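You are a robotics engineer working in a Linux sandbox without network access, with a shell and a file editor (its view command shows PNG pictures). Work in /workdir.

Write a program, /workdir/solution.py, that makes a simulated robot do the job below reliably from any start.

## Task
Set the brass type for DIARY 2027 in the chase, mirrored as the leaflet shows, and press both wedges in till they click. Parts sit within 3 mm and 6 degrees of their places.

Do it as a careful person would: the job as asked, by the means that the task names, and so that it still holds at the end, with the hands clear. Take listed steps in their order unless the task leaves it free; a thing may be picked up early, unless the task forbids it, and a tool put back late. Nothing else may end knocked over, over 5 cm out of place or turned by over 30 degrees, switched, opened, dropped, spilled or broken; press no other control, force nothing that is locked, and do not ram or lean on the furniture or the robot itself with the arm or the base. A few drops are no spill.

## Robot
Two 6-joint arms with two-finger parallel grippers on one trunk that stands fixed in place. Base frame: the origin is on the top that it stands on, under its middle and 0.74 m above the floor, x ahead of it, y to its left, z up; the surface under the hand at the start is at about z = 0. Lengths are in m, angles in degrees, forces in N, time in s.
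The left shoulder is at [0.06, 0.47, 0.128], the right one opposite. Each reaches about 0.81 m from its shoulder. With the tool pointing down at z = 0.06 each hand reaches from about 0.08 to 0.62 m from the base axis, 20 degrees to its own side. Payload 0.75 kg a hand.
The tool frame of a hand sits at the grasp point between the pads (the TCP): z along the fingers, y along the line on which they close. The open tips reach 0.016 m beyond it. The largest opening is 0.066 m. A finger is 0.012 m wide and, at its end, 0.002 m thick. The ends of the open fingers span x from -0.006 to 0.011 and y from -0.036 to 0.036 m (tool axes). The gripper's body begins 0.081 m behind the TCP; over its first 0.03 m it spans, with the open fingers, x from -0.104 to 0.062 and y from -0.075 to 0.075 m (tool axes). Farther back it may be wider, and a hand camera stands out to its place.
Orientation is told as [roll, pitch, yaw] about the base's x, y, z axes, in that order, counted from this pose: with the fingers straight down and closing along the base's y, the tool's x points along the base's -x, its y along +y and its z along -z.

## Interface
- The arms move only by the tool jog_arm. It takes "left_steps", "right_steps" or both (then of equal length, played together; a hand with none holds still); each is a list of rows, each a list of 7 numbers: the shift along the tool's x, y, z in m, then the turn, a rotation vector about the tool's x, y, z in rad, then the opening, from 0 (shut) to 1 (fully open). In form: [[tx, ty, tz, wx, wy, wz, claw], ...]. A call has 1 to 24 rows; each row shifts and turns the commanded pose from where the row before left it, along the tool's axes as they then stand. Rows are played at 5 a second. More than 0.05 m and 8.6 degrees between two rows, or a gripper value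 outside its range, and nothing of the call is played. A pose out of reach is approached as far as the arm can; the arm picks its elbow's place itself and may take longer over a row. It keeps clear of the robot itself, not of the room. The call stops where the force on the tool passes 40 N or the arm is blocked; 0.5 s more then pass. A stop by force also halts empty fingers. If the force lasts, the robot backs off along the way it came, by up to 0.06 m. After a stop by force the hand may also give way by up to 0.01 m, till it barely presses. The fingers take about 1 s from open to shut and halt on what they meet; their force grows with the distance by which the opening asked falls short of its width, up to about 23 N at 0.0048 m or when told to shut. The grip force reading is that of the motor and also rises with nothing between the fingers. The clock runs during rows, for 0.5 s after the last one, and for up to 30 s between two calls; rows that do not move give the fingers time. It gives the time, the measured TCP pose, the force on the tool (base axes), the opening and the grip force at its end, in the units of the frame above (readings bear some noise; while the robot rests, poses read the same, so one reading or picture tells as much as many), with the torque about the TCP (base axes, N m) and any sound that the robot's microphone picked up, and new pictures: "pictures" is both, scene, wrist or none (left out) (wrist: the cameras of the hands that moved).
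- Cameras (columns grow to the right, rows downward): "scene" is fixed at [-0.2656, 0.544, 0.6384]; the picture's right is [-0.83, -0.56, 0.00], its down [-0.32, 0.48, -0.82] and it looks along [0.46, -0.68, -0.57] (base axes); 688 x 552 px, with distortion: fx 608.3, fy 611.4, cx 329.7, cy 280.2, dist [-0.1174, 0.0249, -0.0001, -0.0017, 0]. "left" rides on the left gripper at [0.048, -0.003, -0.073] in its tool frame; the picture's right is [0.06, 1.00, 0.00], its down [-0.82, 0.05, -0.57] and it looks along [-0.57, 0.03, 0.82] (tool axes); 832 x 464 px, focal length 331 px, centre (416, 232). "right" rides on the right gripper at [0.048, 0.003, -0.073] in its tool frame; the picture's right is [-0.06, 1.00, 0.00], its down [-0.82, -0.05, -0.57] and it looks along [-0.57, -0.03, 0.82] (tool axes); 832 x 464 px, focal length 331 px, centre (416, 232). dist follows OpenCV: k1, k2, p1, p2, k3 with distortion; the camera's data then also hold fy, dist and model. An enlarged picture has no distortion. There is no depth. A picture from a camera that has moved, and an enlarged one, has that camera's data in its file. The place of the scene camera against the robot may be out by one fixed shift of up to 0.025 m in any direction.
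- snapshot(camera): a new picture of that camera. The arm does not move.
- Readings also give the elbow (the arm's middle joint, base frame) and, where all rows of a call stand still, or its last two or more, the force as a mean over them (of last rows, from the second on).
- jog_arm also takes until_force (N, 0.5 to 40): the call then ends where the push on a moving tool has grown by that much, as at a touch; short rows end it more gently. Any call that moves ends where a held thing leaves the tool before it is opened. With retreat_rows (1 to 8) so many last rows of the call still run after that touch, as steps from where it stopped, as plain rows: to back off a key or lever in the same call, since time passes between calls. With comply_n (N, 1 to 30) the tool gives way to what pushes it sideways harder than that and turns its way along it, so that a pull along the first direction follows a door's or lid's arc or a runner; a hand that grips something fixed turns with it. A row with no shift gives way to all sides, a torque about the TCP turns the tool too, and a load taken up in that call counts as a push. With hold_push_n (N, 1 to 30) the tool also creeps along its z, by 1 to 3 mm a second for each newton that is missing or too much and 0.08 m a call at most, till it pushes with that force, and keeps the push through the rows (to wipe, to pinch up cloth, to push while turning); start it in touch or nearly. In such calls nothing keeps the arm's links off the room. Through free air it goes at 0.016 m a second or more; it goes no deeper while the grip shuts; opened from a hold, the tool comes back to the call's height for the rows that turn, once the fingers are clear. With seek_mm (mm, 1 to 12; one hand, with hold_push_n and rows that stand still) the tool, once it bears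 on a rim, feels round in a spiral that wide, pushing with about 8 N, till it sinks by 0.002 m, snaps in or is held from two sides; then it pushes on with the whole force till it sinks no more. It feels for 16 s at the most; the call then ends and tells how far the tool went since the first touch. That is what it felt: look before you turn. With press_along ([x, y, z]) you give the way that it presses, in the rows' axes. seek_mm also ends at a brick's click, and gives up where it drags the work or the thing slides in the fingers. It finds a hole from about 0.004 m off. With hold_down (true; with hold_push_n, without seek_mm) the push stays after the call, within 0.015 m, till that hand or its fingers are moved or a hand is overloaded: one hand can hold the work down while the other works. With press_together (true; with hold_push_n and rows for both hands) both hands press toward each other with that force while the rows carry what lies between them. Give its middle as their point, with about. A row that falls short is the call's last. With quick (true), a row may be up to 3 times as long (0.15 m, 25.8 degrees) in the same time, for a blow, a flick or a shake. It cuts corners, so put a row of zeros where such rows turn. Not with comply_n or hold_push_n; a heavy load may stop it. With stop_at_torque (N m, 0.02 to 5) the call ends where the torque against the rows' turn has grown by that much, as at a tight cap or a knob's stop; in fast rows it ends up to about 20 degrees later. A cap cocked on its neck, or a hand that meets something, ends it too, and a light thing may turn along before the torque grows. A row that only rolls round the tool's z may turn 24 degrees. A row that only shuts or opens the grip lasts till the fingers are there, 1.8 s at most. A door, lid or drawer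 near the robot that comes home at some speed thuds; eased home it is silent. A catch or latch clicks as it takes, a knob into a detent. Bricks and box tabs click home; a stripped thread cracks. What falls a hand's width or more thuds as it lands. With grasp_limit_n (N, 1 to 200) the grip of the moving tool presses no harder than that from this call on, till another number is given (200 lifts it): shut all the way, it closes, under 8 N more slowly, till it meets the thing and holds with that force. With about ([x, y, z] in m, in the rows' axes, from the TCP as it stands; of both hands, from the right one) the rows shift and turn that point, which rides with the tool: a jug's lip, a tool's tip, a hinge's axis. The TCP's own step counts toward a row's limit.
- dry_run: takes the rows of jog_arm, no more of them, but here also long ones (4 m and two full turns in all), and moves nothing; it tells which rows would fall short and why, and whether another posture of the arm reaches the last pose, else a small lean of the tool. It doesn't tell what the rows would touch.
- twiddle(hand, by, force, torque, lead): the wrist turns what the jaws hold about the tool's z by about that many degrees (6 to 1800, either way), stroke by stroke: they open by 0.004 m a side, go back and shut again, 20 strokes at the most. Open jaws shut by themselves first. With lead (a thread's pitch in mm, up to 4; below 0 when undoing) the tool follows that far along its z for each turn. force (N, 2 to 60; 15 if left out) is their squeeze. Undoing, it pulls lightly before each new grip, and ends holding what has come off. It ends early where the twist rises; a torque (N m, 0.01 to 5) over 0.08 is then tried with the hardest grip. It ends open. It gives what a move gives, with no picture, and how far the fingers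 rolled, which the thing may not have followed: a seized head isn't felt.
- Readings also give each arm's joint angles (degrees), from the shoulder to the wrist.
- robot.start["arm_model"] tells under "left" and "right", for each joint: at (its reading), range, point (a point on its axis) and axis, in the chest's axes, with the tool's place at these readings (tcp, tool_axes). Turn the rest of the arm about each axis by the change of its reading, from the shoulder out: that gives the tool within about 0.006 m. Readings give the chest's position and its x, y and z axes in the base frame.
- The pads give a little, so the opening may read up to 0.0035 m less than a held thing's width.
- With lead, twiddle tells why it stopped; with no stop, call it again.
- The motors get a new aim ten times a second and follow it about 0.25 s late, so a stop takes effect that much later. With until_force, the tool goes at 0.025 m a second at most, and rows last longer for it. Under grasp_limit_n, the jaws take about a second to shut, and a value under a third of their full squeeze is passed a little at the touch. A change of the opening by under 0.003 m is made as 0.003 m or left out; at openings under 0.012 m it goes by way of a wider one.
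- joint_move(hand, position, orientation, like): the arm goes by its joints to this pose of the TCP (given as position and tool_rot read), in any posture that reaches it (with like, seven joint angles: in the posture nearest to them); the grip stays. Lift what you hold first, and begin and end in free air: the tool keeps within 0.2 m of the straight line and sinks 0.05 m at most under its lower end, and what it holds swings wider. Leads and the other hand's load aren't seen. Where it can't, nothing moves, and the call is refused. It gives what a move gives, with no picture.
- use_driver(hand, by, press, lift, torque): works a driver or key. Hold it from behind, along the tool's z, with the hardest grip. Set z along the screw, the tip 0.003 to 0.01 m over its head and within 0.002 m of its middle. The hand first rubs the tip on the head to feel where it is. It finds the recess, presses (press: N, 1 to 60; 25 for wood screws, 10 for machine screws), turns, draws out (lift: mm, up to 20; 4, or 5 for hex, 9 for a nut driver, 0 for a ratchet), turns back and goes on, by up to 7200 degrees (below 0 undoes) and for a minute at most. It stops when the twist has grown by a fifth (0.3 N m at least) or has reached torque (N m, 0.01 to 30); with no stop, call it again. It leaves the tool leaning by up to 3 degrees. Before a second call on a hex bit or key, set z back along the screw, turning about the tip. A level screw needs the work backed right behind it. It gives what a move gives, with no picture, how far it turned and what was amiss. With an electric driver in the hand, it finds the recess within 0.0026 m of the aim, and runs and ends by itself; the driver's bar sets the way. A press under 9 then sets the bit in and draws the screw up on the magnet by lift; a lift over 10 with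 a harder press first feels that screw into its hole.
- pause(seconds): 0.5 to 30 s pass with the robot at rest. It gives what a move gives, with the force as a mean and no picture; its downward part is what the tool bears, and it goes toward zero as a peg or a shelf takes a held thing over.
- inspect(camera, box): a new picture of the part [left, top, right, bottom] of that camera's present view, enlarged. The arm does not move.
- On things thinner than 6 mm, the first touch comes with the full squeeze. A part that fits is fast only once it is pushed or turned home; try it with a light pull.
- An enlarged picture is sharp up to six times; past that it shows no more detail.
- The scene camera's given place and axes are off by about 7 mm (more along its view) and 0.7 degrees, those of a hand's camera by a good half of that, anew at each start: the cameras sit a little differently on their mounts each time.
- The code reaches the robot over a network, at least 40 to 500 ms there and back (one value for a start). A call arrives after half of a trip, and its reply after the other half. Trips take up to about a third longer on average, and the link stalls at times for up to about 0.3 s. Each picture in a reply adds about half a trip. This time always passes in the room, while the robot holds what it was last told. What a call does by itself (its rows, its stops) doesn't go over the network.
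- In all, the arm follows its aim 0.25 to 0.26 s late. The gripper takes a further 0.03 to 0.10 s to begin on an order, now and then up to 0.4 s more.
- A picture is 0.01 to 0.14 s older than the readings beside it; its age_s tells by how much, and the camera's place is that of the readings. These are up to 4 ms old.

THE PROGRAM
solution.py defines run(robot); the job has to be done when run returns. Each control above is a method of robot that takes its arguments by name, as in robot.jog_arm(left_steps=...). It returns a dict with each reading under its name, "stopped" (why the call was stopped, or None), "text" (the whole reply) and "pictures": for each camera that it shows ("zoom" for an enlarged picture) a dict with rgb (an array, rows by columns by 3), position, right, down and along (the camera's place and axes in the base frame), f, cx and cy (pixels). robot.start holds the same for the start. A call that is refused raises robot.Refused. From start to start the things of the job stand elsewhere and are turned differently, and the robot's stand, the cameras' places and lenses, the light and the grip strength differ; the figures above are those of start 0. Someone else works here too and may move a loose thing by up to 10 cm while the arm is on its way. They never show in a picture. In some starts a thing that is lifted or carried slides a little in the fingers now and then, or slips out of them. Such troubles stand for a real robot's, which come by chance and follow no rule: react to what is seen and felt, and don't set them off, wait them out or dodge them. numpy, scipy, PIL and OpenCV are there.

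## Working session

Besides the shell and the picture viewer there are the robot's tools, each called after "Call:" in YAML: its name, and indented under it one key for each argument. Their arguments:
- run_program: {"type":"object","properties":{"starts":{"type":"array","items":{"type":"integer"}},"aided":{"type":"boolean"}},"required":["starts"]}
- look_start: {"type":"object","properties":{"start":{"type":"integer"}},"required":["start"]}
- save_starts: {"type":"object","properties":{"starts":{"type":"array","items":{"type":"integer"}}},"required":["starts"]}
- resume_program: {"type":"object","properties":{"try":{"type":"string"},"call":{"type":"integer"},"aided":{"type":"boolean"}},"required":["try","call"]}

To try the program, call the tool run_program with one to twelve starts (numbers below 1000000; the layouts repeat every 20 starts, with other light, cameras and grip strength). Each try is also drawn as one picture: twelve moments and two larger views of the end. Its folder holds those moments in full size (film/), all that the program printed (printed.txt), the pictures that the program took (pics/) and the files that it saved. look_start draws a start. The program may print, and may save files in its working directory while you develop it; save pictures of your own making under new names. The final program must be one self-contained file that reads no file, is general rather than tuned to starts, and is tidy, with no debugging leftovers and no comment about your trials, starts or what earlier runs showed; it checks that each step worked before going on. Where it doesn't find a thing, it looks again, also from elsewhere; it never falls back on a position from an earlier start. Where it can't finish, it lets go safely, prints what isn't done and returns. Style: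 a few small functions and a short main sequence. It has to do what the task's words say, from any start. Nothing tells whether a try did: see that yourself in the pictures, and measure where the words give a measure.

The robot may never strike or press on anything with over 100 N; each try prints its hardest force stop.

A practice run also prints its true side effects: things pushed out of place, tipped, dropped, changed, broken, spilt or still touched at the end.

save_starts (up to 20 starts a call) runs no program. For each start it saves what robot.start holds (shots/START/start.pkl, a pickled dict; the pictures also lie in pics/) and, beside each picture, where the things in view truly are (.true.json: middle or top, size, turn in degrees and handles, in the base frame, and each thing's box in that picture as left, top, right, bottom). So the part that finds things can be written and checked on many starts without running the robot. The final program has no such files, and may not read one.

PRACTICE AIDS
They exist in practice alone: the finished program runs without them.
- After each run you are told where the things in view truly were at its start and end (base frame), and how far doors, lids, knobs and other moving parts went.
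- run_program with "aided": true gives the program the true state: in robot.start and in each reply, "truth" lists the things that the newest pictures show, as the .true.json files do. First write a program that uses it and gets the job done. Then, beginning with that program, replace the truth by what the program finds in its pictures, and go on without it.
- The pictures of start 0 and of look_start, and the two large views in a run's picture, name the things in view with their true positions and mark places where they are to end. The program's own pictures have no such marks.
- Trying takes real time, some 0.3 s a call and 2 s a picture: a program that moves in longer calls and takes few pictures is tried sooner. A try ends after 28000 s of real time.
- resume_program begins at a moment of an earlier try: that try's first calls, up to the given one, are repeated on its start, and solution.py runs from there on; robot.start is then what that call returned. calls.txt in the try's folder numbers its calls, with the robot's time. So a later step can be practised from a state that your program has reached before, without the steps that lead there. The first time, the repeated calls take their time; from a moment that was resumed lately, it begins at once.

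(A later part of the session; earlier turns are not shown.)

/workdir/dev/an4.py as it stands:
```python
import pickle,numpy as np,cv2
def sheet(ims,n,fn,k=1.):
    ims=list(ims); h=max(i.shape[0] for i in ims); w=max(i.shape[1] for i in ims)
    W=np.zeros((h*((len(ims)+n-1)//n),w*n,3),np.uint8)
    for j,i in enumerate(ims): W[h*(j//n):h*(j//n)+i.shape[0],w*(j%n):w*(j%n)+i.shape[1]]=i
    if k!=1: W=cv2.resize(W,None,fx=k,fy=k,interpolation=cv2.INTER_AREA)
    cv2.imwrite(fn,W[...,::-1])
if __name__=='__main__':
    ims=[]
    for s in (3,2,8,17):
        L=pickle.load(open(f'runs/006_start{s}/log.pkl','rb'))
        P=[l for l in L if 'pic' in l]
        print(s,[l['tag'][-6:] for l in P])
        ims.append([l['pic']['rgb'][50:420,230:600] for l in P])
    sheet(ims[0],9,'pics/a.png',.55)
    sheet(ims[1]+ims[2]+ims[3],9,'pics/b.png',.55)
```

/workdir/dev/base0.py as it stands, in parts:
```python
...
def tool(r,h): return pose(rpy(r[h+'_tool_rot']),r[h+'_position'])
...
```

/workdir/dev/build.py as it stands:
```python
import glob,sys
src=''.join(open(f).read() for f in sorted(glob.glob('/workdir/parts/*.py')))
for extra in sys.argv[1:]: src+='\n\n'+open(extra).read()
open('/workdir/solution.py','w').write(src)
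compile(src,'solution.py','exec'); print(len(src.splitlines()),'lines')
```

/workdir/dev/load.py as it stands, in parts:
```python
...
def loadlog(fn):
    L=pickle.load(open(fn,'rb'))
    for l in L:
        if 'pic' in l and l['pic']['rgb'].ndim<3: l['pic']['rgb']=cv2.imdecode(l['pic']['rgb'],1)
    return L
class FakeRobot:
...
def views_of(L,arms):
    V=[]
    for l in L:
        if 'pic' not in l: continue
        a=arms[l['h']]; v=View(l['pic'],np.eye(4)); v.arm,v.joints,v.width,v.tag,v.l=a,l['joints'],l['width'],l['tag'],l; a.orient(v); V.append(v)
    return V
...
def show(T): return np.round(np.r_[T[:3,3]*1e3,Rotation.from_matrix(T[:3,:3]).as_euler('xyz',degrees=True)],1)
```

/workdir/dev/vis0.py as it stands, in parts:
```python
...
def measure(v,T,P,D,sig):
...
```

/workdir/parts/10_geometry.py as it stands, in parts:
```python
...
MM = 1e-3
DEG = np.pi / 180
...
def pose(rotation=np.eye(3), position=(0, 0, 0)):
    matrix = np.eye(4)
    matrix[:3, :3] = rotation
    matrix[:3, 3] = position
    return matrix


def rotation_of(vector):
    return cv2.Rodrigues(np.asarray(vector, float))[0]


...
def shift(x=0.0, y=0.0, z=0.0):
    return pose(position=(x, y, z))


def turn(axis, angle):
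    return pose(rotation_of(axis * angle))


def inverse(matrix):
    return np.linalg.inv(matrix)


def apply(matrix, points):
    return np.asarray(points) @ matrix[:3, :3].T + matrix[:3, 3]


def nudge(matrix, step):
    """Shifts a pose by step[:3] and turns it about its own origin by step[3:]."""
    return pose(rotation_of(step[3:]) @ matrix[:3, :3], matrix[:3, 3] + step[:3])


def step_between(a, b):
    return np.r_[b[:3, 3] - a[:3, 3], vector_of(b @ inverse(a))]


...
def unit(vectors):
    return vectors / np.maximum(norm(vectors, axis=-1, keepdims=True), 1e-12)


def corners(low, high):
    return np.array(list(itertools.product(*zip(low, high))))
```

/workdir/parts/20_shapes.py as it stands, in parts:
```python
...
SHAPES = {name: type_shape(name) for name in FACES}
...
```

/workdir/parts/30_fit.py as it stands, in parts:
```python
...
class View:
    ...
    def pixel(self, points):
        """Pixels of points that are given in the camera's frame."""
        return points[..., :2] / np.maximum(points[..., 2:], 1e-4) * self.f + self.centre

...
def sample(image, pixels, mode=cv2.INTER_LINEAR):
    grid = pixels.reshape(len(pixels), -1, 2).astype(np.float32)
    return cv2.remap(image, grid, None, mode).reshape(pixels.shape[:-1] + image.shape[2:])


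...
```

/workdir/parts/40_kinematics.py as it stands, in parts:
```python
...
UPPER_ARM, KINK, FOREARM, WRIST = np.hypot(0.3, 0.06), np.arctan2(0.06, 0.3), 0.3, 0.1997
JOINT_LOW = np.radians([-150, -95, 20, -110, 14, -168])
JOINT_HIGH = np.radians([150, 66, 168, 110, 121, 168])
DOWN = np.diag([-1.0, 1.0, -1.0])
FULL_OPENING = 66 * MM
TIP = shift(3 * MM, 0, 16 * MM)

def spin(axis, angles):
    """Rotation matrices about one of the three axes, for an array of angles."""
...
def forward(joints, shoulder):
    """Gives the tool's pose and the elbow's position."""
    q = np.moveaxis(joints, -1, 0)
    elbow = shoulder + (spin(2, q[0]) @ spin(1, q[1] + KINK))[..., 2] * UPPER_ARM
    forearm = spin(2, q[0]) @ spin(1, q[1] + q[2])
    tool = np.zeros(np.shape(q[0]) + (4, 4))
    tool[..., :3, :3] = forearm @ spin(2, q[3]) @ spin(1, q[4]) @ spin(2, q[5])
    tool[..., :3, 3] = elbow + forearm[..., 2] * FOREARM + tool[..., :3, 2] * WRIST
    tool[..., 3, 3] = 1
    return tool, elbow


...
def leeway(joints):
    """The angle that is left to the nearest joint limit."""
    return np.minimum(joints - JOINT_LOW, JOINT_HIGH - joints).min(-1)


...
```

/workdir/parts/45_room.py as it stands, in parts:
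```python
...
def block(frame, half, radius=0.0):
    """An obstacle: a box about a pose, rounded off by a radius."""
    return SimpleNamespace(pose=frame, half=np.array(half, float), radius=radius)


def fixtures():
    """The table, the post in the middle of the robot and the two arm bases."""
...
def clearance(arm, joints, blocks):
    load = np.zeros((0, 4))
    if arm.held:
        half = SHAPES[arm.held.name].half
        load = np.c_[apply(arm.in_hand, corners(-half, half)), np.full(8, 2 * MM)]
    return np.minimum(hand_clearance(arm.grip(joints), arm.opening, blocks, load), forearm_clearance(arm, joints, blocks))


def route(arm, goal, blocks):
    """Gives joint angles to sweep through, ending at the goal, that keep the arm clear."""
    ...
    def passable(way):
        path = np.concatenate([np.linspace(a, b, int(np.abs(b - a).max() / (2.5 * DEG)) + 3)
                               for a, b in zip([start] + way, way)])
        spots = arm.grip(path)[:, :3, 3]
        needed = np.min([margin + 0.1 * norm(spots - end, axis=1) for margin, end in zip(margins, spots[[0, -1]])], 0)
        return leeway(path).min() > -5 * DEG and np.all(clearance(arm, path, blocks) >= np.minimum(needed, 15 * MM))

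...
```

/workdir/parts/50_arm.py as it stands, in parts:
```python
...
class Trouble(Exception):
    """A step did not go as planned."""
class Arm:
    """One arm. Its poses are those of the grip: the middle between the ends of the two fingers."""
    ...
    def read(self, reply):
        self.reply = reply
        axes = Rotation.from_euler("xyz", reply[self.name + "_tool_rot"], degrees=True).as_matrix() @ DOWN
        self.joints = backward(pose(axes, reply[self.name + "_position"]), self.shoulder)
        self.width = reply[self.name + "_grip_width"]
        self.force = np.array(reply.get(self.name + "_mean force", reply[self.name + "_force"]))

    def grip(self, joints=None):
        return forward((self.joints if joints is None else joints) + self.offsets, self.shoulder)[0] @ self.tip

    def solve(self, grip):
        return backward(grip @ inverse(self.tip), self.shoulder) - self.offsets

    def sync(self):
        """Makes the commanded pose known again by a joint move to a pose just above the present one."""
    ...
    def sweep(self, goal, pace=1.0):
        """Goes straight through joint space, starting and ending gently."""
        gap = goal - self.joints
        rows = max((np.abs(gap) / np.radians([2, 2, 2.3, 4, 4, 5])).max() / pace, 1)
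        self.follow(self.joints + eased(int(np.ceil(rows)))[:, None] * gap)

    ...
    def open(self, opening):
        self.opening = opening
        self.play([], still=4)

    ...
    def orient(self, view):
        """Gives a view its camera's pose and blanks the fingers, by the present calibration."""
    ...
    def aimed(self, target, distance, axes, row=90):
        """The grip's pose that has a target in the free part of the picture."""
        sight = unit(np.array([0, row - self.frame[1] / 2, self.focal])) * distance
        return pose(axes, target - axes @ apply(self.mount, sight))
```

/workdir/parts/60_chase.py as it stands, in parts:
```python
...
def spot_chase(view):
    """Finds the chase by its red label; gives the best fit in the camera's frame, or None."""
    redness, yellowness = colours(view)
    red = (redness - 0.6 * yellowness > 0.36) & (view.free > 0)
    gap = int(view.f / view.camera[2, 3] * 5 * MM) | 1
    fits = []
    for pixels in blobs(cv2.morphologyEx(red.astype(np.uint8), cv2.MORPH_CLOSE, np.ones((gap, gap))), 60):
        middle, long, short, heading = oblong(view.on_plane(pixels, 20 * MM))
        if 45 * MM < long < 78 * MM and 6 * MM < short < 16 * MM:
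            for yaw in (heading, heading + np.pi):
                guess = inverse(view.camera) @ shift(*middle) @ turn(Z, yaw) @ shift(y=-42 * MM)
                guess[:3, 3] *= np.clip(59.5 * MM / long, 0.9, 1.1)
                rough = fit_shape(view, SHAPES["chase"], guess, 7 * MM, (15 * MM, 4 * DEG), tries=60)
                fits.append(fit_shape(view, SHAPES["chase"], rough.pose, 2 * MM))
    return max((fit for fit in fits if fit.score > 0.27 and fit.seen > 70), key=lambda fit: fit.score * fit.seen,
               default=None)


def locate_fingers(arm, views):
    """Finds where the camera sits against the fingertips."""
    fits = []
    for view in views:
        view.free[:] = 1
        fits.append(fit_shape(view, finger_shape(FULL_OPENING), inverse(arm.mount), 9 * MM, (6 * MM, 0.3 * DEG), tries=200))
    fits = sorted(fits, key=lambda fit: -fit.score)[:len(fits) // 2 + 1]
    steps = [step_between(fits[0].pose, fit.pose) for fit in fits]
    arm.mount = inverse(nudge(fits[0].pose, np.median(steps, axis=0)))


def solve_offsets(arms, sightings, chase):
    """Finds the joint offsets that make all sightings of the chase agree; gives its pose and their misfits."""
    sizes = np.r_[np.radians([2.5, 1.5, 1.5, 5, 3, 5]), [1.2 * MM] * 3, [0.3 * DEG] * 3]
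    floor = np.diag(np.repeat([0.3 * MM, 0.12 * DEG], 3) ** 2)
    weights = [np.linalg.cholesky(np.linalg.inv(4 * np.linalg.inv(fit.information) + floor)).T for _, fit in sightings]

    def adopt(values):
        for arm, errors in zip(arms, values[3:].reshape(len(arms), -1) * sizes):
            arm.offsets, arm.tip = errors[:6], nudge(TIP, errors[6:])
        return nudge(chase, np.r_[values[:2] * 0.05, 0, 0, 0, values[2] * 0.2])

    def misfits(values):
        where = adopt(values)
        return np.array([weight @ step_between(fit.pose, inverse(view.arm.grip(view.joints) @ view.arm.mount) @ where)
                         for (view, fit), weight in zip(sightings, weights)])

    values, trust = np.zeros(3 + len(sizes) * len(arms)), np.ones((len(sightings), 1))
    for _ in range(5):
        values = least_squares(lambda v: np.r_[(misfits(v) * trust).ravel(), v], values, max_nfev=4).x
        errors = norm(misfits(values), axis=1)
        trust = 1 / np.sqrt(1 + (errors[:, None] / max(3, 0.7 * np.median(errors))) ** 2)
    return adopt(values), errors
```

```bash
cd /workdir && sed -i 's/JOINT_LOW = np.radians(\[-150, -95, 20,/JOINT_LOW = np.radians([-150, -95, 31,/' parts/40_kinematics.py && python - <<'EOF'
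s=open('/workdir/parts/60_chase.py').read()
s=s.replace("floor = np.diag(np.repeat([0.3 * MM, 0.12 * DEG], 3) ** 2)","floor = np.diag(np.r_[0.25 * MM, 0.25 * MM, 0.5 * MM, 0.6 * DEG, 0.6 * DEG, 0.15 * DEG] ** 2)")
s=s.replace("[1.2 * MM] * 3, [0.3 * DEG] * 3]","[0.7 * MM] * 3, [0.3 * DEG] * 3]")
open('/workdir/parts/60_chase.py','w').write(s)
s=open('/workdir/parts/40_kinematics.py').read()
s=s.replace("TIP = shift(3 * MM, 0, 16 * MM)","TIP = shift(3.5 * MM, 0, 15.7 * MM)")
open('/workdir/parts/40_kinematics.py','w').write(s)
EOF
cat > dev/t6.py <<'EOF'
exec(open('/workdir/dev/load.py').read())
O=pickle.load(open('dev/calib.pkl','rb'))
rng=np.random.default_rng(0)
for k in (10,2,17):
  R=FakeRobot(k); arms=[Arm(R,h) for h in ('left','right')]; S=[]
  for a in arms:
    a.mount=O[k,a.name]['mount']; S.append([(SimpleNamespace(arm=a,joints=d['q']),d['f']) for d in O[k,a.name]['D'][:21] if d['f'] and d['f'].score>.3])
  C0=O[k,'left']['C']; C,e=solve_offsets(arms,S[0]+S[1],nudge(C0,np.array([.02,.01,0,0,0,.05]))); print(k,show(C),show(C0),[np.round(a.offsets/DEG,1) for a in arms],[np.round(step_between(TIP,a.tip)*U,1) for a in arms],np.round(np.median(e),1),np.round(e.max(),1))
  T=np.array([pose(rotation_of(Z*rng.uniform(-3,3))@DOWN,[rng.uniform(.1,.45),rng.uniform(0,.3),.02]) for i in range(30)])
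  Q=[arms[0].solve(T),None]; T2=T.copy(); T2[:,1,3]*=-1; Q[1]=arms[1].solve(T2); G=[a.grip(q) for a,q in zip(arms,Q)]
  for n in (4,6,8):
    E=[]
    for rep in range(4):
      sub=[s[i] for s in S for i in rng.choice(len(s),n,replace=False)]; solve_offsets(arms,sub,C0)
      E+=[step_between(x,y)*U for a,q,g in zip(arms,Q,G) for x,y in zip(a.grip(q),g)]
    print('  ',n,np.round(np.sqrt(np.mean(np.square(E),0)),2),np.round(np.abs(E).max(0),1))
EOF
python dev/t6.py
```

```text
10 [202.8 -30.3   0.    0.    0.  -90.8] [210. -35.   0.   0.   0. -90.] [array([-3.4,  0.5,  0.3,  8.7, -0.5, -3.5]), array([ 1.7, -0.2, -0.3, -0.5, -0.7,  1.7])] [array([-0.4, -0.3,  0.3,  0.6,  0.1, -0. ]), array([-0. ,  0. ,  0.3,  0.2, -0.3,  0. ])] 1.7 4.3
   4 [1.22 0.87 0.22 0.22 0.19 0.72] [3.2 2.6 0.6 0.6 0.7 1.2]
   6 [2.09 1.16 0.24 0.15 0.16 0.49] [4.2 3.5 0.7 0.4 0.5 0.7]
   8 [0.94 0.46 0.21 0.1  0.11 0.27] [2.2 1.3 0.5 0.3 0.3 0.5]
2 [250.  130.7   0.    0.    0.  -87.6] [254. 128.   0.   0.   0. -88.] [array([ 0.7, -0. ,  0.1,  0.1,  2.4,  4.3]), array([-1.3, -0.6,  0.4,  4.5,  0.4,  2.8])] [array([ 0.7, -0.3, -0.5, -0.4,  0.3,  0. ]), array([-0.1, -0.1, -0.6,  0.1,  0.3,  0. ])] 1.1 2.0
   4 [0.78 0.92 0.37 0.14 0.23 0.45] [2.4 2.5 1.5 0.4 0.7 0.9]
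   6 [0.73 0.78 0.41 0.16 0.14 0.32] [1.8 2.2 1.6 0.5 0.5 0.6]
   8 [0.41 0.48 0.25 0.12 0.09 0.38] [1.  1.2 0.7 0.3 0.2 0.6]
17 [249.2 -33.7   0.    0.    0.  -92.2] [241. -34.   0.   0.   0. -93.] [array([ 0.8, -0.5,  0.1, -1. , -0.9, -2.2]), array([-0.5, -0.1, -0.1,  1.5, -1.8, -1.7])] [array([-0. , -0.2, -0.3, -0. , -0. , -0. ]), array([ 0.4,  0.3, -0.1,  0. ,  0. , -0. ])] 1.5 3.0
   4 [1.38 0.97 0.32 0.12 0.12 0.33] [3.3 3.  1.3 0.3 0.4 0.5]
   6 [0.44 0.38 0.19 0.08 0.07 0.59] [1.1 0.9 0.4 0.1 0.2 1. ]
   8 [0.52 0.49 0.17 0.09 0.08 0.33] [1.6 1.3 0.6 0.2 0.2 0.7]
```

```bash
cd /workdir && python - <<'EOF'
s=open('/workdir/parts/45_room.py').read()
s=s.replace("""        return leeway(path).min() > -5 * DEG and np.all(clearance(arm, path, blocks) >= np.minimum(needed, 15 * MM))""",
"""        return (leeway(path).min() > min(0, *leeway(path[[0, -1]])) - 2 * DEG
                and np.all(clearance(arm, path, blocks) >= np.minimum(needed, 15 * MM)))""")
open('/workdir/parts/45_room.py','w').write(s)
s=open('/workdir/parts/50_arm.py').read()
s=s.replace('''        """The grip's pose that has a target in the free part of the picture."""
        sight = unit(np.array([0, row - self.frame[1] / 2, self.focal])) * distance
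        return pose(axes, target - axes @ apply(self.mount, sight))
''','''        """The grip's poses, one for each set of axes, that have a target in the free part of the picture."""
        sight = unit(np.array([0, row - self.frame[1] / 2, self.focal])) * distance
        return pose(axes, target - axes @ apply(self.mount, sight))
''')
open('/workdir/parts/50_arm.py','w').write(s)
s=open('/workdir/parts/10_geometry.py').read()
s=s.replace('''    matrix = np.eye(4)
    matrix[:3, :3] = rotation
    matrix[:3, 3] = position
    return matrix''','''    matrix = np.zeros(np.shape(rotation)[:-2] + (4, 4))
    matrix[..., :3, :3], matrix[..., :3, 3], matrix[..., 3, 3] = rotation, position, 1
    return matrix''')
s=s.replace('''def corners(''','''def heading(matrix):
    return np.arctan2(matrix[1, 0], matrix[0, 0])


def corners(''')
open('/workdir/parts/10_geometry.py','w').write(s)
s=open('/workdir/parts/40_kinematics.py').read()
s=s.replace('''    tool = np.zeros(np.shape(q[0]) + (4, 4))
    tool[..., :3, :3] = forearm @ spin(2, q[3]) @ spin(1, q[4]) @ spin(2, q[5])
    tool[..., :3, 3] = elbow + forearm[..., 2] * FOREARM + tool[..., :3, 2] * WRIST
    tool[..., 3, 3] = 1
    return tool, elbow
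''','''    axes = forearm @ spin(2, q[3]) @ spin(1, q[4]) @ spin(2, q[5])
    return pose(axes, elbow + forearm[..., 2] * FOREARM + axes[..., 2] * WRIST), elbow
''')
open('/workdir/parts/40_kinematics.py','w').write(s)
s=open('/workdir/parts/60_chase.py').read()
s=s.replace("middle, long, short, heading = oblong","middle, long, short, along = oblong").replace("for yaw in (heading, heading + np.pi)","for yaw in (along, along + np.pi)").replace("fit.score > 0.27","fit.score > 0.3")
open('/workdir/parts/60_chase.py','w').write(s)
EOF
cat > parts/70_bench.py <<'EOF'


# ---------------------------------------------------------------- looking round the bench

class Bench:
    """The two arms and what is known of the things before them."""

    def __init__(self, robot):
        self.robot, self.arms = robot, [Arm(robot, "left"), Arm(robot, "right")]
        self.chase, self.busy = None, None
        self.loose, self.placed, self.trays = [], [], []
        self.unseen = [block(np.eye(4), [1, 1, 0.035])]
        self.leaflet = leaflet_blocks(shift(0.44), 0.45)

    def blocks(self, without=None):
        blocks = fixtures() + self.unseen + self.leaflet + [item for tray in self.trays for item in tray_blocks(tray)]
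        if self.chase is not None:
            blocks.append(block(self.chase @ shift(z=10 * MM), [70.5 * MM, 48 * MM, 10 * MM]))
        return blocks + [block(piece.pose, SHAPES[piece.name].half)
                         for piece in self.loose + self.placed if piece is not without]

    def travel(self, arm, joints):
        """Takes an arm to joint angles through free air, with the other arm out of its way."""
        if self.busy not in (None, arm):
            self.park(self.busy)
        self.busy = arm
        if not arm.synced:
            arm.sync()
        for aim in route(arm, joints, self.blocks()):
            arm.sweep(aim, 1.0 if arm.held else 1.4)

    def park(self, arm):
        self.travel(arm, arm.solve(pose(DOWN, [0.28, 0.46 * arm.side, 0.2])))
        self.busy = None


def leaflet_blocks(foot, half_width=0.215):
    """The leaflet leans back from its lower edge, which runs along the y axis of `foot`."""
    return [block(foot @ turn(Y, 27 * DEG) @ shift(0.045, 0, 0.15), [0.05, half_width, 0.155]),
            block(foot @ shift(0.14, 0, 0.05), [0.06, half_width, 0.05])]


def tray_blocks(tray):
    rims = [block(tray @ shift(x, y, 7 * MM), half) for sign in (1, -1)
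            for x, y, half in ((sign * 0.122, 0, [4 * MM, 0.075, 7 * MM]), (0, sign * 0.072, [0.125, 4 * MM, 7 * MM]))]
    return rims + [block(tray @ shift(z=4 * MM), [0.125, 0.075, 4 * MM])]


def viewpoints(bench, arm, target, distance, yaws=range(0, 360, 15), rolls=range(-30, 31, 10)):
    """Joint angles from which an arm can look at a target, and how slanting each look is."""
    yaw, roll, pitch = np.radians(list(itertools.product(yaws, rolls, range(-30, 50, 7)))).T
    grips = arm.aimed(target, distance, spin(2, yaw) @ spin(0, roll) @ spin(1, pitch) @ DOWN)
    joints = arm.solve(grips)
    slant = np.arccos(unit((grips @ arm.mount)[:, :3, 3] - target)[:, 2])
    keep = (leeway(joints) > 2 * DEG) & (slant < 48 * DEG)
    if keep.any():
        keep[keep] = clearance(arm, joints[keep], bench.blocks()) > 12 * MM
    return joints[keep], slant[keep]


def overview(bench, arm, target, distance=0.4):
    """A wide picture of a band of the table, or None where the arm can't get one."""
    joints, slant = viewpoints(bench, arm, np.array(target), distance, yaws=[0])
    if len(joints):
        bench.travel(arm, joints[np.argmin(slant)])
        return arm.look(1.6)


def first_sighting(bench, arm):
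    spots = [(x, y * arm.side, 0.02) for y in (0.06, 0.3) for x in (0.24, 0.15, 0.33, 0.42, 0.06, 0.51)]
    for spot in ([] if bench.chase is None else [bench.chase[:3, 3]]) + spots:
        view = overview(bench, arm, spot, 0.35)
        fit = view and spot_chase(view)
        if fit:
            return view, fit
    raise Trouble(f"the {arm.name} hand's camera does not find the chase")


def level(place):
    return shift(*place[:2, 3]) @ turn(Z, heading(place))


def tour_chase(bench, arm):
    """Looks at the chase from many postures, refining the arm's calibration on the way."""
    sightings = [first_sighting(bench, arm)]
    views = [sightings[0][0]]
    bench.chase = level(views[0].camera @ sightings[0][1].pose)
    for distance in itertools.islice(itertools.cycle((0.27, 0.21, 0.24)), 14):
        joints, slant = viewpoints(bench, arm, apply(bench.chase, [0, 0.015, 0.02]), distance)
        novelty = np.min([norm((joints - view.joints) * [1, 1.5, 1.5, 1.5, 1.5, 0.5], axis=1) for view in views], 0)
        bench.travel(arm, joints[np.argmax(novelty - 1.2 * slant ** 2 - 0.12 * norm(joints - arm.joints, axis=1))])
        views.append(arm.look(1.6))
        if len(views) in (2, 5):
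            locate_fingers(arm, views)
        fit = spot_chase(views[-1])
        if fit:
            sightings.append((views[-1], fit))
            bench.chase, errors = solve_offsets([arm], sightings, bench.chase)
            if (errors < 4).sum() >= 7:
                return [sighting for sighting, error in zip(sightings, errors) if error < 8]
    raise Trouble(f"the {arm.name} arm's views of the chase do not agree")


def calibrate(bench):
    sightings = [sighting for arm in bench.arms for sighting in tour_chase(bench, arm)]
    bench.chase = solve_offsets(bench.arms, sightings, bench.chase)[0]


def survey_views(bench, distance=0.4, across=(0.27,), along=(0.03, 0.14, 0.25, 0.36, 0.47, 0.58)):
    arms = sorted(bench.arms, key=lambda arm: arm is not bench.busy)
    views = [overview(bench, arm, (x, y * arm.side, 0.015), distance) for arm in arms for y in across for x in along]
    return [view for view in views if view]
EOF
python - <<'EOF'
s=open('/workdir/parts/60_chase.py').read()
s=s.replace('''    arm.mount = inverse(nudge(fits[0].pose, np.median(steps, axis=0)))
''','''    arm.mount = inverse(nudge(fits[0].pose, np.median(steps, axis=0)))
    for view in views:
        arm.orient(view)
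''')
open('/workdir/parts/60_chase.py','w').write(s)
EOF
cat > dev/logging.inc <<'EOF'
import pickle,time,traceback
LOG=[]; TAG=['']; NOTES=open('notes.txt','w')
np.set_printoptions(suppress=True,linewidth=200)
U=np.repeat([1e3,1/DEG],3)
def show(T): return np.round(np.r_[T[:3,3]*1e3,Rotation.from_matrix(T[:3,:3]).as_euler('xyz',degrees=True)],1)
def note(*a): print(*a,file=NOTES,flush=True)
_look=Arm.look
def look(self,*a,**k):
    import sys
    v=_look(self,*a,**k); v.number=len(LOG)
    LOG.append(dict(tag=TAG[0] or sys._getframe(1).f_code.co_name,h=self.name,pic=dict(rgb=cv2.imencode('.jpg',v.rgb,[1,96,cv2.IMWRITE_JPEG_SAMPLING_FACTOR,cv2.IMWRITE_JPEG_SAMPLING_FACTOR_444])[1],f=v.f,cx=v.centre[0]+.5,cy=v.centre[1]+.5),joints=v.joints,width=v.width,mount=self.mount,offsets=self.offsets.copy(),tip=self.tip,time=self.reply['time_s']))
    return v
Arm.look=look
def dump(**k):
    with open('log.pkl','wb') as f: pickle.dump(LOG+[dict(tag='end',**k)],f)
EOF
cat > dev/p_survey.py <<'EOF'
def run(robot):
    bench=Bench(robot)
    try:
        bench.park(bench.arms[1])
        calibrate(bench)
        print(len(LOG),show(bench.chase),[np.round(a.offsets/DEG,1) for a in bench.arms])
        TAG[0]='survey'; survey_views(bench)
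    finally: dump(chase=bench.chase)
EOF
python dev/build.py dev/logging.inc dev/p_survey.py; rm -rf runs/00[2-4]* runs/007*/pics runs/008*/pics; df -h /workdir | tail -1
```

```text
834 lines
/dev/vda        252G  1.9G   80G   3% /
```

Call:
run_program:
  starts: [0,1,2,6,8,10,12,17,18]

```text
start 0: the program ran to its end; ended at 242 s after 81 calls; force stops 0; side effects: none; picture: runs/009_start0/film.png
truly, at the start (base frame, m): type chase middle [0.165, 0.041, 0.01], turned 154.0 degrees; type letter d middle [0.142, 0.193, 0.012], turned 141.0 degrees; type letter i middle [0.241, 0.145, 0.012], turned -159.0 degrees; type letter a middle [0.406, 0.082, 0.012], turned 103.0 degrees; type letter r middle [0.32, 0.261, 0.02], turned -29.0 degrees; type letter y middle [0.293, 0.15, 0.012], turned 55.0 degrees; type figure two middle [0.151, -0.158, 0.012], turned -175.0 degrees; type figure nought middle [0.288, 0.029, 0.012], turned 162.0 degrees; type figure two middle [0.15, -0.094, 0.012], turned -176.0 degrees; type figure seven middle [0.094, -0.215, 0.012], turned -7.0 degrees; blank quad middle [0.35, -0.024, 0.01], turned -87.0 degrees; locking wedge middle [0.343, 0.109, 0.007], turned -22.0 degrees; locking wedge middle [0.43, -0.147, 0.007], turned 10.0 degrees; leaflet middle [0.579, 0.023, 0.133], turned -84.0 degrees; type figure six middle [0.287, -0.116, 0.02], turned -90.0 degrees; type letter e middle [0.37, 0.303, 0.02], turned -82.0 degrees
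truly, at the end (base frame, m): type chase middle [0.165, 0.041, 0.01], turned 154.0 degrees; type letter d middle [0.142, 0.193, 0.012], turned 141.0 degrees; type letter i middle [0.241, 0.145, 0.012], turned -159.0 degrees; type letter a middle [0.406, 0.082, 0.012], turned 103.0 degrees; type letter r middle [0.32, 0.261, 0.02], turned -29.0 degrees; type letter y middle [0.293, 0.15, 0.012], turned 55.0 degrees; type figure two middle [0.151, -0.158, 0.012], turned -175.0 degrees; type figure nought middle [0.288, 0.029, 0.012], turned 162.0 degrees; type figure two middle [0.15, -0.094, 0.012], turned -176.0 degrees; type figure seven middle [0.094, -0.215, 0.012], turned -7.0 degrees; blank quad middle [0.35, -0.024, 0.01], turned -87.0 degrees; locking wedge middle [0.343, 0.109, 0.007], turned -22.0 degrees; locking wedge middle [0.43, -0.147, 0.007], turned 10.0 degrees; type letter e middle [0.37, 0.303, 0.02], turned -82.0 degrees; figure galley middle [0.325, -0.18, 0.007], turned -90.0 degrees; letter galley middle [0.339, 0.327, 0.007], turned -83.0 degrees
15 [158.6  40.7   0.    0.    0.  154.4] [array([ 0.1,  0. , -0.1, -0.1,  2.3, -0.5]), array([ 0.9,  0.1,  0.1, -1.9,  0.6,  3.9])]

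start 1: the program ran to its end; ended at 247 s after 81 calls; force stops 0; side effects: none; picture: runs/009_start1/film.png
truly, at the start (base frame, m): type chase middle [0.219, -0.014, 0.01], turned -85.0 degrees; type letter d middle [0.109, 0.178, 0.012], turned -61.0 degrees; type letter i middle [0.156, 0.106, 0.012], turned -54.0 degrees; type letter a middle [0.175, 0.156, 0.012], turned 79.0 degrees; type letter r middle [0.321, 0.003, 0.012], turned 32.0 degrees; type letter y middle [0.318, 0.167, 0.02], turned -74.0 degrees; type figure two middle [0.166, -0.269, 0.012], turned -62.0 degrees; type figure nought middle [0.313, -0.13, 0.02], turned -72.0 degrees; type figure two middle [0.173, -0.394, 0.012], turned 120.0 degrees; type figure seven middle [0.345, -0.057, 0.012], turned 159.0 degrees; blank quad middle [0.34, -0.421, 0.01], turned -105.0 degrees; locking wedge middle [0.223, 0.165, 0.007], turned -19.0 degrees; locking wedge middle [0.367, 0.028, 0.007], turned -83.0 degrees; type figure six middle [0.264, -0.172, 0.02], turned -88.0 degrees; figure galley middle [0.304, -0.235, 0.007], turned -88.0 degrees; type letter e middle [0.386, 0.194, 0.02], turned -98.0 degrees
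truly, at the end (base frame, m): type chase middle [0.219, -0.014, 0.01], turned -85.0 degrees; type letter d middle [0.109, 0.178, 0.012], turned -61.0 degrees; type letter i middle [0.156, 0.106, 0.012], turned -54.0 degrees; type letter a middle [0.175, 0.156, 0.012], turned 79.0 degrees; type letter r middle [0.321, 0.003, 0.012], turned 32.0 degrees; type letter y middle [0.318, 0.167, 0.02], turned -74.0 degrees; type figure two middle [0.166, -0.269, 0.012], turned -62.0 degrees; type figure nought middle [0.313, -0.13, 0.02], turned -72.0 degrees; type figure two middle [0.173, -0.394, 0.012], turned 120.0 degrees; type figure seven middle [0.345, -0.057, 0.012], turned 159.0 degrees; blank quad middle [0.34, -0.421, 0.01], turned -105.0 degrees; locking wedge middle [0.223, 0.165, 0.007], turned -19.0 degrees; locking wedge middle [0.367, 0.028, 0.007], turned -83.0 degrees; figure galley middle [0.304, -0.235, 0.007], turned -88.0 degrees; type letter p middle [0.339, 0.311, 0.02], turned -97.0 degrees; type letter e middle [0.386, 0.194, 0.02], turned -98.0 degrees
14 [212.  -11.9   0.    0.    0.  -84.5] [array([-1. , -0.2,  0.3,  3.2,  1.6,  1.6]), array([-0.2,  0.3, -0.2,  1.7,  1.6,  0.8])]

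start 2: the program ran to its end; ended at 202 s after 77 calls; force stops 0; side effects: none; picture: runs/009_start2/film.png
truly, at the start (base frame, m): type chase middle [0.254, 0.128, 0.01], turned -88.0 degrees; type letter d middle [0.216, 0.51, 0.012], turned -43.0 degrees; type letter i middle [0.361, 0.447, 0.02], turned -121.0 degrees; type letter a middle [0.378, 0.518, 0.012], turned -41.0 degrees; type letter r middle [0.551, 0.4, 0.012], turned -152.0 degrees; type letter y middle [0.363, 0.398, 0.02], turned 83.0 degrees; type figure two middle [0.452, 0.027, 0.012], turned 149.0 degrees; type figure nought middle [0.241, 0.0, 0.016], turned 42.0 degrees; type figure two middle [0.449, -0.031, 0.012], turned 129.0 degrees; type figure seven middle [0.16, -0.083, 0.012], turned -152.0 degrees; blank quad middle [0.327, -0.032, 0.018], turned -172.0 degrees; locking wedge middle [0.42, 0.086, 0.007], turned -145.0 degrees; locking wedge middle [0.36, 0.112, 0.007], turned -13.0 degrees; type letter p middle [0.28, 0.432, 0.02], turned -90.0 degrees; type letter e middle [0.341, 0.321, 0.02], turned -91.0 degrees; letter galley middle [0.314, 0.349, 0.007], turned -93.0 degrees
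truly, at the end (base frame, m): type chase middle [0.254, 0.128, 0.01], turned -88.0 degrees; type letter d middle [0.216, 0.51, 0.012], turned -43.0 degrees; type letter i middle [0.361, 0.447, 0.02], turned -121.0 degrees; type letter a middle [0.378, 0.518, 0.012], turned -41.0 degrees; type letter r middle [0.551, 0.4, 0.012], turned -152.0 degrees; type letter y middle [0.363, 0.398, 0.02], turned 83.0 degrees; type figure two middle [0.452, 0.027, 0.012], turned 149.0 degrees; type figure nought middle [0.241, 0.0, 0.016], turned 42.0 degrees; type figure two middle [0.449, -0.031, 0.012], turned 129.0 degrees; type figure seven middle [0.16, -0.083, 0.012], turned -152.0 degrees; blank quad middle [0.327, -0.032, 0.018], turned -172.0 degrees; locking wedge middle [0.42, 0.086, 0.007], turned -145.0 degrees; locking wedge middle [0.36, 0.112, 0.007], turned -13.0 degrees; leaflet middle [0.609, 0.096, 0.133], turned -90.0 degrees; type letter e middle [0.341, 0.321, 0.02], turned -91.0 degrees; letter galley middle [0.314, 0.349, 0.007], turned -93.0 degrees
14 [251.2 130.1   0.    0.    0.  -87.3] [array([ 0.8, -0. ,  0.1,  0.1,  2.3,  4.1]), array([-1.4, -0.6,  0.5,  4.4,  0.3,  2.5])]

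start 6: the program ran to its end; ended at 253 s after 80 calls; force stops 0; side effects: none; picture: runs/009_start6/film.png
truly, at the start (base frame, m): type chase middle [0.352, 0.042, 0.01], turned -173.0 degrees; type letter d middle [0.499, 0.028, 0.012], turned 177.0 degrees; type letter i middle [0.281, 0.329, 0.006], turned 109.0 degrees; type letter a middle [0.5, 0.163, 0.012], turned 161.0 degrees; type letter r middle [0.431, 0.472, 0.012], turned 104.0 degrees; type letter y middle [0.268, 0.44, 0.012], turned -88.0 degrees; type figure two middle [0.21, -0.188, 0.012], turned 64.0 degrees; type figure nought middle [0.489, -0.124, 0.012], turned 120.0 degrees; type figure two middle [0.18, -0.093, 0.012], turned -142.0 degrees; type figure seven middle [0.209, -0.043, 0.012], turned -47.0 degrees; blank quad middle [0.442, -0.315, 0.018], turned 35.0 degrees; locking wedge middle [0.358, -0.085, 0.007], turned -49.0 degrees; locking wedge middle [0.208, 0.086, 0.007], turned 1.0 degrees; type figure six middle [0.368, -0.199, 0.02], turned -84.0 degrees; figure galley middle [0.412, -0.259, 0.007], turned -84.0 degrees; type letter e middle [0.403, 0.233, 0.02], turned -89.0 degrees
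truly, at the end (base frame, m): type chase middle [0.352, 0.042, 0.01], turned -173.0 degrees; type letter d middle [0.499, 0.028, 0.012], turned 177.0 degrees; type letter i middle [0.281, 0.329, 0.006], turned 109.0 degrees; type letter a middle [0.5, 0.163, 0.012], turned 161.0 degrees; type letter r middle [0.431, 0.472, 0.012], turned 104.0 degrees; type letter y middle [0.268, 0.44, 0.012], turned -88.0 degrees; type figure two middle [0.21, -0.188, 0.012], turned 64.0 degrees; type figure nought middle [0.489, -0.124, 0.012], turned 120.0 degrees; type figure two middle [0.18, -0.093, 0.012], turned -142.0 degrees; type figure seven middle [0.209, -0.043, 0.012], turned -47.0 degrees; blank quad middle [0.442, -0.315, 0.018], turned 35.0 degrees; locking wedge middle [0.358, -0.085, 0.007], turned -49.0 degrees; locking wedge middle [0.208, 0.086, 0.007], turned 1.0 degrees; figure galley middle [0.412, -0.259, 0.007], turned -84.0 degrees; type letter e middle [0.403, 0.233, 0.02], turned -89.0 degrees; type figure six middle [0.368, -0.199, 0.02], turned -84.0 degrees
14 [ 349.6   41.2    0.     0.     0.  -173.2] [array([ 0.6, -0.3,  0.1, -1.7,  0.6,  0.7]), array([ 1.6, -0.1,  0.3, -4.1, -0.9, -2. ])]

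start 8: the program ran to its end; ended at 232 s after 84 calls; force stops 0; side effects: none; picture: runs/009_start8/film.png
truly, at the start (base frame, m): type chase middle [0.168, 0.085, 0.01], turned 26.0 degrees; type letter d middle [0.44, 0.005, 0.012], turned -128.0 degrees; type letter i middle [0.427, 0.204, 0.006], turned 13.0 degrees; type letter a middle [0.351, 0.225, 0.02], turned -9.0 degrees; type letter r middle [0.338, 0.488, 0.012], turned 67.0 degrees; type letter y middle [0.565, 0.289, 0.012], turned 120.0 degrees; type figure two middle [0.463, -0.046, 0.012], turned -15.0 degrees; type figure nought middle [0.228, -0.184, 0.02], turned -98.0 degrees; type figure two middle [0.308, 0.0, 0.012], turned -63.0 degrees; type figure seven middle [0.425, -0.213, 0.012], turned 138.0 degrees; blank quad middle [0.275, -0.218, 0.018], turned -54.0 degrees; locking wedge middle [0.156, 0.224, 0.007], turned -40.0 degrees; locking wedge middle [0.305, 0.145, 0.007], turned -145.0 degrees; type letter e middle [0.353, 0.283, 0.02], turned -89.0 degrees; type figure six middle [0.226, -0.139, 0.02], turned -74.0 degrees; figure galley middle [0.281, -0.19, 0.007], turned -74.0 degrees
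truly, at the end (base frame, m): type chase middle [0.168, 0.085, 0.01], turned 26.0 degrees; type letter d middle [0.44, 0.005, 0.012], turned -128.0 degrees; type letter i middle [0.427, 0.204, 0.006], turned 13.0 degrees; type letter a middle [0.351, 0.225, 0.02], turned -9.0 degrees; type letter r middle [0.338, 0.488, 0.012], turned 67.0 degrees; type letter y middle [0.565, 0.289, 0.012], turned 120.0 degrees; type figure two middle [0.463, -0.046, 0.012], turned -15.0 degrees; type figure nought middle [0.228, -0.184, 0.02], turned -98.0 degrees; type figure two middle [0.308, 0.0, 0.012], turned -63.0 degrees; type figure seven middle [0.425, -0.213, 0.012], turned 138.0 degrees; blank quad middle [0.275, -0.218, 0.018], turned -54.0 degrees; locking wedge middle [0.156, 0.224, 0.007], turned -40.0 degrees; locking wedge middle [0.305, 0.145, 0.007], turned -145.0 degrees; type letter e middle [0.353, 0.283, 0.02], turned -89.0 degrees; figure galley middle [0.281, -0.19, 0.007], turned -74.0 degrees; letter galley middle [0.325, 0.31, 0.007], turned -90.0 degrees
15 [167.3  84.    0.    0.    0.   25.8] [array([ 0.3, -0.4,  0.7, -1.3, -1.1,  0.4]), array([ 0.4,  0.2, -0.6, -1.2,  1.1,  2.7])]

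start 10: the program ran to its end; ended at 227 s after 85 calls; force stops 0; side effects: none; picture: runs/009_start10/film.png
truly, at the start (base frame, m): type chase middle [0.21, -0.035, 0.01], turned -90.0 degrees; type letter d middle [0.036, 0.12, 0.012], turned 40.0 degrees; type letter i middle [0.397, 0.099, 0.012], turned -44.0 degrees; type letter a middle [0.242, 0.163, 0.02], turned 13.0 degrees; type letter r middle [0.418, 0.21, 0.012], turned 13.0 degrees; type letter y middle [0.088, 0.066, 0.012], turned -120.0 degrees; type figure two middle [0.271, -0.214, 0.02], turned -100.0 degrees; type figure nought middle [0.313, -0.13, 0.012], turned 115.0 degrees; type figure two middle [0.051, -0.197, 0.012], turned 128.0 degrees; type figure seven middle [0.072, -0.075, 0.012], turned 9.0 degrees; blank quad middle [0.317, -0.459, 0.01], turned 49.0 degrees; locking wedge middle [0.357, -0.014, 0.007], turned -63.0 degrees; locking wedge middle [0.082, -0.021, 0.007], turned -94.0 degrees; type letter e middle [0.298, 0.198, 0.02], turned -87.0 degrees; letter galley middle [0.269, 0.224, 0.007], turned -88.0 degrees; type figure six middle [0.244, -0.261, 0.02], turned -76.0 degrees
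truly, at the end (base frame, m): type chase middle [0.21, -0.035, 0.01], turned -90.0 degrees; type letter d middle [0.036, 0.12, 0.012], turned 40.0 degrees; type letter i middle [0.397, 0.099, 0.012], turned -44.0 degrees; type letter a middle [0.242, 0.163, 0.02], turned 13.0 degrees; type letter r middle [0.418, 0.21, 0.012], turned 13.0 degrees; type letter y middle [0.088, 0.066, 0.012], turned -120.0 degrees; type figure two middle [0.271, -0.214, 0.02], turned -100.0 degrees; type figure nought middle [0.313, -0.13, 0.012], turned 115.0 degrees; type figure two middle [0.051, -0.197, 0.012], turned 128.0 degrees; type figure seven middle [0.072, -0.075, 0.012], turned 9.0 degrees; blank quad middle [0.317, -0.459, 0.01], turned 49.0 degrees; locking wedge middle [0.357, -0.014, 0.007], turned -63.0 degrees; locking wedge middle [0.082, -0.021, 0.007], turned -94.0 degrees; figure galley middle [0.297, -0.313, 0.007], turned -76.0 degrees; type figure six middle [0.244, -0.261, 0.02], turned -76.0 degrees; type letter e middle [0.298, 0.198, 0.02], turned -87.0 degrees
16 [203.  -30.    0.    0.    0.  -90.3] [array([-3.4,  0.7,  0.2,  8.7, -0.4, -3.9]), array([ 1.7, -0.1, -0.5, -0.5, -0.7,  1.2])]

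start 12: the program ran to its end; ended at 215 s after 79 calls; force stops 0; side effects: none; picture: runs/009_start12/film.png
truly, at the start (base frame, m): type chase middle [0.369, -0.009, 0.01], turned 9.0 degrees; type letter d middle [0.223, 0.273, 0.012], turned -168.0 degrees; type letter i middle [0.347, 0.083, 0.012], turned 28.0 degrees; type letter a middle [0.187, 0.149, 0.012], turned -26.0 degrees; type letter r middle [0.431, 0.105, 0.012], turned -77.0 degrees; type letter y middle [0.499, 0.392, 0.012], turned -117.0 degrees; type figure two middle [0.465, -0.118, 0.012], turned 125.0 degrees; type figure nought middle [0.153, -0.051, 0.012], turned 76.0 degrees; type figure two middle [0.488, -0.279, 0.012], turned 111.0 degrees; type figure seven middle [0.205, 0.009, 0.012], turned -2.0 degrees; blank quad middle [0.344, -0.421, 0.01], turned -35.0 degrees; locking wedge middle [0.25, -0.024, 0.007], turned -5.0 degrees; locking wedge middle [0.491, 0.145, 0.007], turned 170.0 degrees; type letter e middle [0.403, 0.233, 0.02], turned -89.0 degrees; letter galley middle [0.375, 0.26, 0.007], turned -90.0 degrees; type figure six middle [0.338, -0.162, 0.02], turned -82.0 degrees
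truly, at the end (base frame, m): type chase middle [0.369, -0.009, 0.01], turned 9.0 degrees; type letter d middle [0.223, 0.273, 0.012], turned -168.0 degrees; type letter i middle [0.347, 0.083, 0.012], turned 28.0 degrees; type letter a middle [0.187, 0.149, 0.012], turned -26.0 degrees; type letter r middle [0.431, 0.105, 0.012], turned -77.0 degrees; type letter y middle [0.499, 0.392, 0.012], turned -117.0 degrees; type figure two middle [0.465, -0.118, 0.012], turned 125.0 degrees; type figure nought middle [0.153, -0.051, 0.012], turned 76.0 degrees; type figure two middle [0.488, -0.279, 0.012], turned 111.0 degrees; type figure seven middle [0.205, 0.009, 0.012], turned -2.0 degrees; blank quad middle [0.344, -0.421, 0.01], turned -35.0 degrees; locking wedge middle [0.25, -0.024, 0.007], turned -5.0 degrees; locking wedge middle [0.491, 0.145, 0.007], turned 170.0 degrees; type letter e middle [0.403, 0.233, 0.02], turned -89.0 degrees; figure galley middle [0.385, -0.22, 0.007], turned -82.0 degrees; type letter p middle [0.337, 0.341, 0.02], turned -87.0 degrees
14 [364.6 -11.7   0.    0.    0.    9.1] [array([-0.4,  0.1, -0.4, -0.2,  0.5,  0.4]), array([ 1.4,  0.2,  0. , -4.6,  0.8,  1.8])]

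start 17: the program ran to its end; ended at 238 s after 79 calls; force stops 0; side effects: none; picture: runs/009_start17/film.png
truly, at the start (base frame, m): type chase middle [0.241, -0.034, 0.01], turned -93.0 degrees; type letter d middle [0.131, 0.099, 0.012], turned -19.0 degrees; type letter i middle [0.458, 0.287, 0.012], turned 85.0 degrees; type letter a middle [0.451, 0.181, 0.012], turned 45.0 degrees; type letter r middle [0.326, -0.044, 0.012], turned -157.0 degrees; type letter y middle [0.506, 0.228, 0.012], turned 108.0 degrees; type figure two middle [0.408, -0.1, 0.012], turned 120.0 degrees; type figure nought middle [0.123, -0.149, 0.012], turned -102.0 degrees; type figure two middle [0.217, -0.212, 0.012], turned 41.0 degrees; type figure seven middle [0.493, -0.324, 0.012], turned -4.0 degrees; blank quad middle [0.24, -0.324, 0.015], turned -84.0 degrees; locking wedge middle [0.088, -0.006, 0.007], turned 83.0 degrees; locking wedge middle [0.384, -0.039, 0.007], turned -42.0 degrees; type letter e middle [0.353, 0.183, 0.02], turned -89.0 degrees; letter galley middle [0.325, 0.21, 0.007], turned -90.0 degrees; type figure six middle [0.287, -0.216, 0.02], turned -90.0 degrees
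truly, at the end (base frame, m): type chase middle [0.241, -0.034, 0.01], turned -93.0 degrees; type letter d middle [0.131, 0.099, 0.012], turned -19.0 degrees; type letter i middle [0.458, 0.287, 0.012], turned 85.0 degrees; type letter a middle [0.451, 0.181, 0.012], turned 45.0 degrees; type letter r middle [0.326, -0.044, 0.012], turned -157.0 degrees; type letter y middle [0.506, 0.228, 0.012], turned 108.0 degrees; type figure two middle [0.408, -0.1, 0.012], turned 120.0 degrees; type figure nought middle [0.123, -0.149, 0.012], turned -102.0 degrees; type figure two middle [0.217, -0.212, 0.012], turned 41.0 degrees; type figure seven middle [0.493, -0.324, 0.012], turned -4.0 degrees; blank quad middle [0.24, -0.324, 0.015], turned -84.0 degrees; locking wedge middle [0.088, -0.006, 0.007], turned 83.0 degrees; locking wedge middle [0.384, -0.039, 0.007], turned -42.0 degrees; figure galley middle [0.325, -0.28, 0.007], turned -90.0 degrees; type figure six middle [0.287, -0.216, 0.02], turned -90.0 degrees; type letter e middle [0.353, 0.183, 0.02], turned -89.0 degrees
14 [248.8 -33.9   0.    0.    0.  -92.4] [array([ 0.7, -0.4, -0. , -0.9, -0.9, -2. ]), array([-0.4, -0.2,  0.1,  1.5, -1.9, -1.5])]

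start 18: the program ran to its end; ended at 231 s after 83 calls; force stops 0; side effects: none; picture: runs/009_start18/film.png
truly, at the start (base frame, m): type chase middle [0.255, 0.013, 0.01], turned 90.0 degrees; type letter d middle [0.405, 0.383, 0.012], turned 177.0 degrees; type letter i middle [0.469, 0.228, 0.012], turned -121.0 degrees; type letter a middle [0.423, 0.166, 0.012], turned 148.0 degrees; type letter r middle [0.21, 0.266, 0.02], turned 101.0 degrees; type letter y middle [0.339, 0.111, 0.012], turned 60.0 degrees; type figure two middle [0.44, 0.046, 0.012], turned -74.0 degrees; type figure nought middle [0.207, -0.316, 0.012], turned -114.0 degrees; type figure two middle [0.36, 0.031, 0.012], turned 174.0 degrees; type figure seven middle [0.289, -0.154, 0.016], turned 60.0 degrees; blank quad middle [0.375, -0.228, 0.018], turned 154.0 degrees; locking wedge middle [0.531, 0.332, 0.007], turned 89.0 degrees; locking wedge middle [0.233, -0.138, 0.007], turned 95.0 degrees; type figure six middle [0.342, -0.188, 0.02], turned -86.0 degrees; type letter e middle [0.312, 0.257, 0.02], turned -95.0 degrees; figure galley middle [0.384, -0.25, 0.007], turned -86.0 degrees
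truly, at the end (base frame, m): type chase middle [0.255, 0.013, 0.01], turned 90.0 degrees; type letter d middle [0.405, 0.383, 0.012], turned 177.0 degrees; type letter i middle [0.469, 0.228, 0.012], turned -121.0 degrees; type letter a middle [0.423, 0.166, 0.012], turned 148.0 degrees; type letter r middle [0.21, 0.266, 0.02], turned 101.0 degrees; type letter y middle [0.339, 0.111, 0.012], turned 60.0 degrees; type figure two middle [0.44, 0.046, 0.012], turned -74.0 degrees; type figure nought middle [0.207, -0.316, 0.012], turned -114.0 degrees; type figure two middle [0.36, 0.031, 0.012], turned 174.0 degrees; type figure seven middle [0.289, -0.154, 0.016], turned 60.0 degrees; blank quad middle [0.375, -0.228, 0.018], turned 154.0 degrees; locking wedge middle [0.531, 0.332, 0.007], turned 89.0 degrees; locking wedge middle [0.233, -0.138, 0.007], turned 95.0 degrees; figure galley middle [0.384, -0.25, 0.007], turned -86.0 degrees; type figure six middle [0.342, -0.188, 0.02], turned -86.0 degrees; type letter e middle [0.312, 0.257, 0.02], turned -95.0 degrees
14 [259.9  13.7   0.    0.    0.   90.1] [array([ 0.5, -0.3,  0.1, -0.8, -0.7,  2. ]), array([-1.7, -0.5,  0.3,  3.4,  0.3,  1. ])]
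```

```bash
cd /workdir && cat >> dev/load.py <<'EOF'
def bench_of(run):
    k=int(run.rsplit('start',1)[1]); L=loadlog(run+'/log.pkl'); b=Bench(FakeRobot(k)); arms={a.name:a for a in b.arms}
    for l in L:
        if 'pic' in l: a=arms[l['h']]; a.mount,a.offsets,a.tip=l['mount'],l['offsets'],l['tip']
    b.chase=L[-1].get('chase'); return b,views_of(L,arms),L[-1]
EOF
cat > parts/62_plan_view.py <<'EOF'


# ---------------------------------------------------------------- trays and leaflet

CELL = 2 * MM
CHART = np.dstack(np.meshgrid(np.arange(-0.1, 0.72, CELL), np.arange(-0.66, 0.66, CELL), indexing="ij"))


def from_above(view, image, grid, height):
    """Lays an image of a view on a grid at some height; also tells where the view covers the grid."""
    points = apply(inverse(view.camera), np.dstack([grid, np.full(grid.shape[:2], height)]))
    pixels = np.clip(view.pixel(points), -9, 9999)
    seen = sample(cv2.erode(view.free, np.ones((5, 5)), borderValue=0), pixels, cv2.INTER_NEAREST) > 0
    return sample(image, pixels), seen & (points[..., 2] > 0)


def chart(views, measure, height):
    """The mean over all views of a measure, laid on the table."""
    total, count = np.zeros((2,) + CHART.shape[:2])
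    for view in views:
        values, seen = from_above(view, measure(view), CHART, height)
        total += values * seen
        count += seen
    return total / np.maximum(count, 1)
EOF
cat > dev/t7.py <<'EOF'
exec(open('/workdir/dev/load.py').read())
ims=[]
for k in (0,2,6,8,10,18):
    b,V,_=bench_of(f'runs/009_start{k}'); V=[v for v in V if v.tag=='survey']
    im=np.dstack([chart(V,lambda v:v.smooth[...,c].copy(),0) for c in range(3)])
    ims.append(im[::-1,::-1].astype(np.uint8))
sheet(ims,2,'pics/a.png',1.2)
EOF
python dev/t7.py
```

```text
(no output)
```

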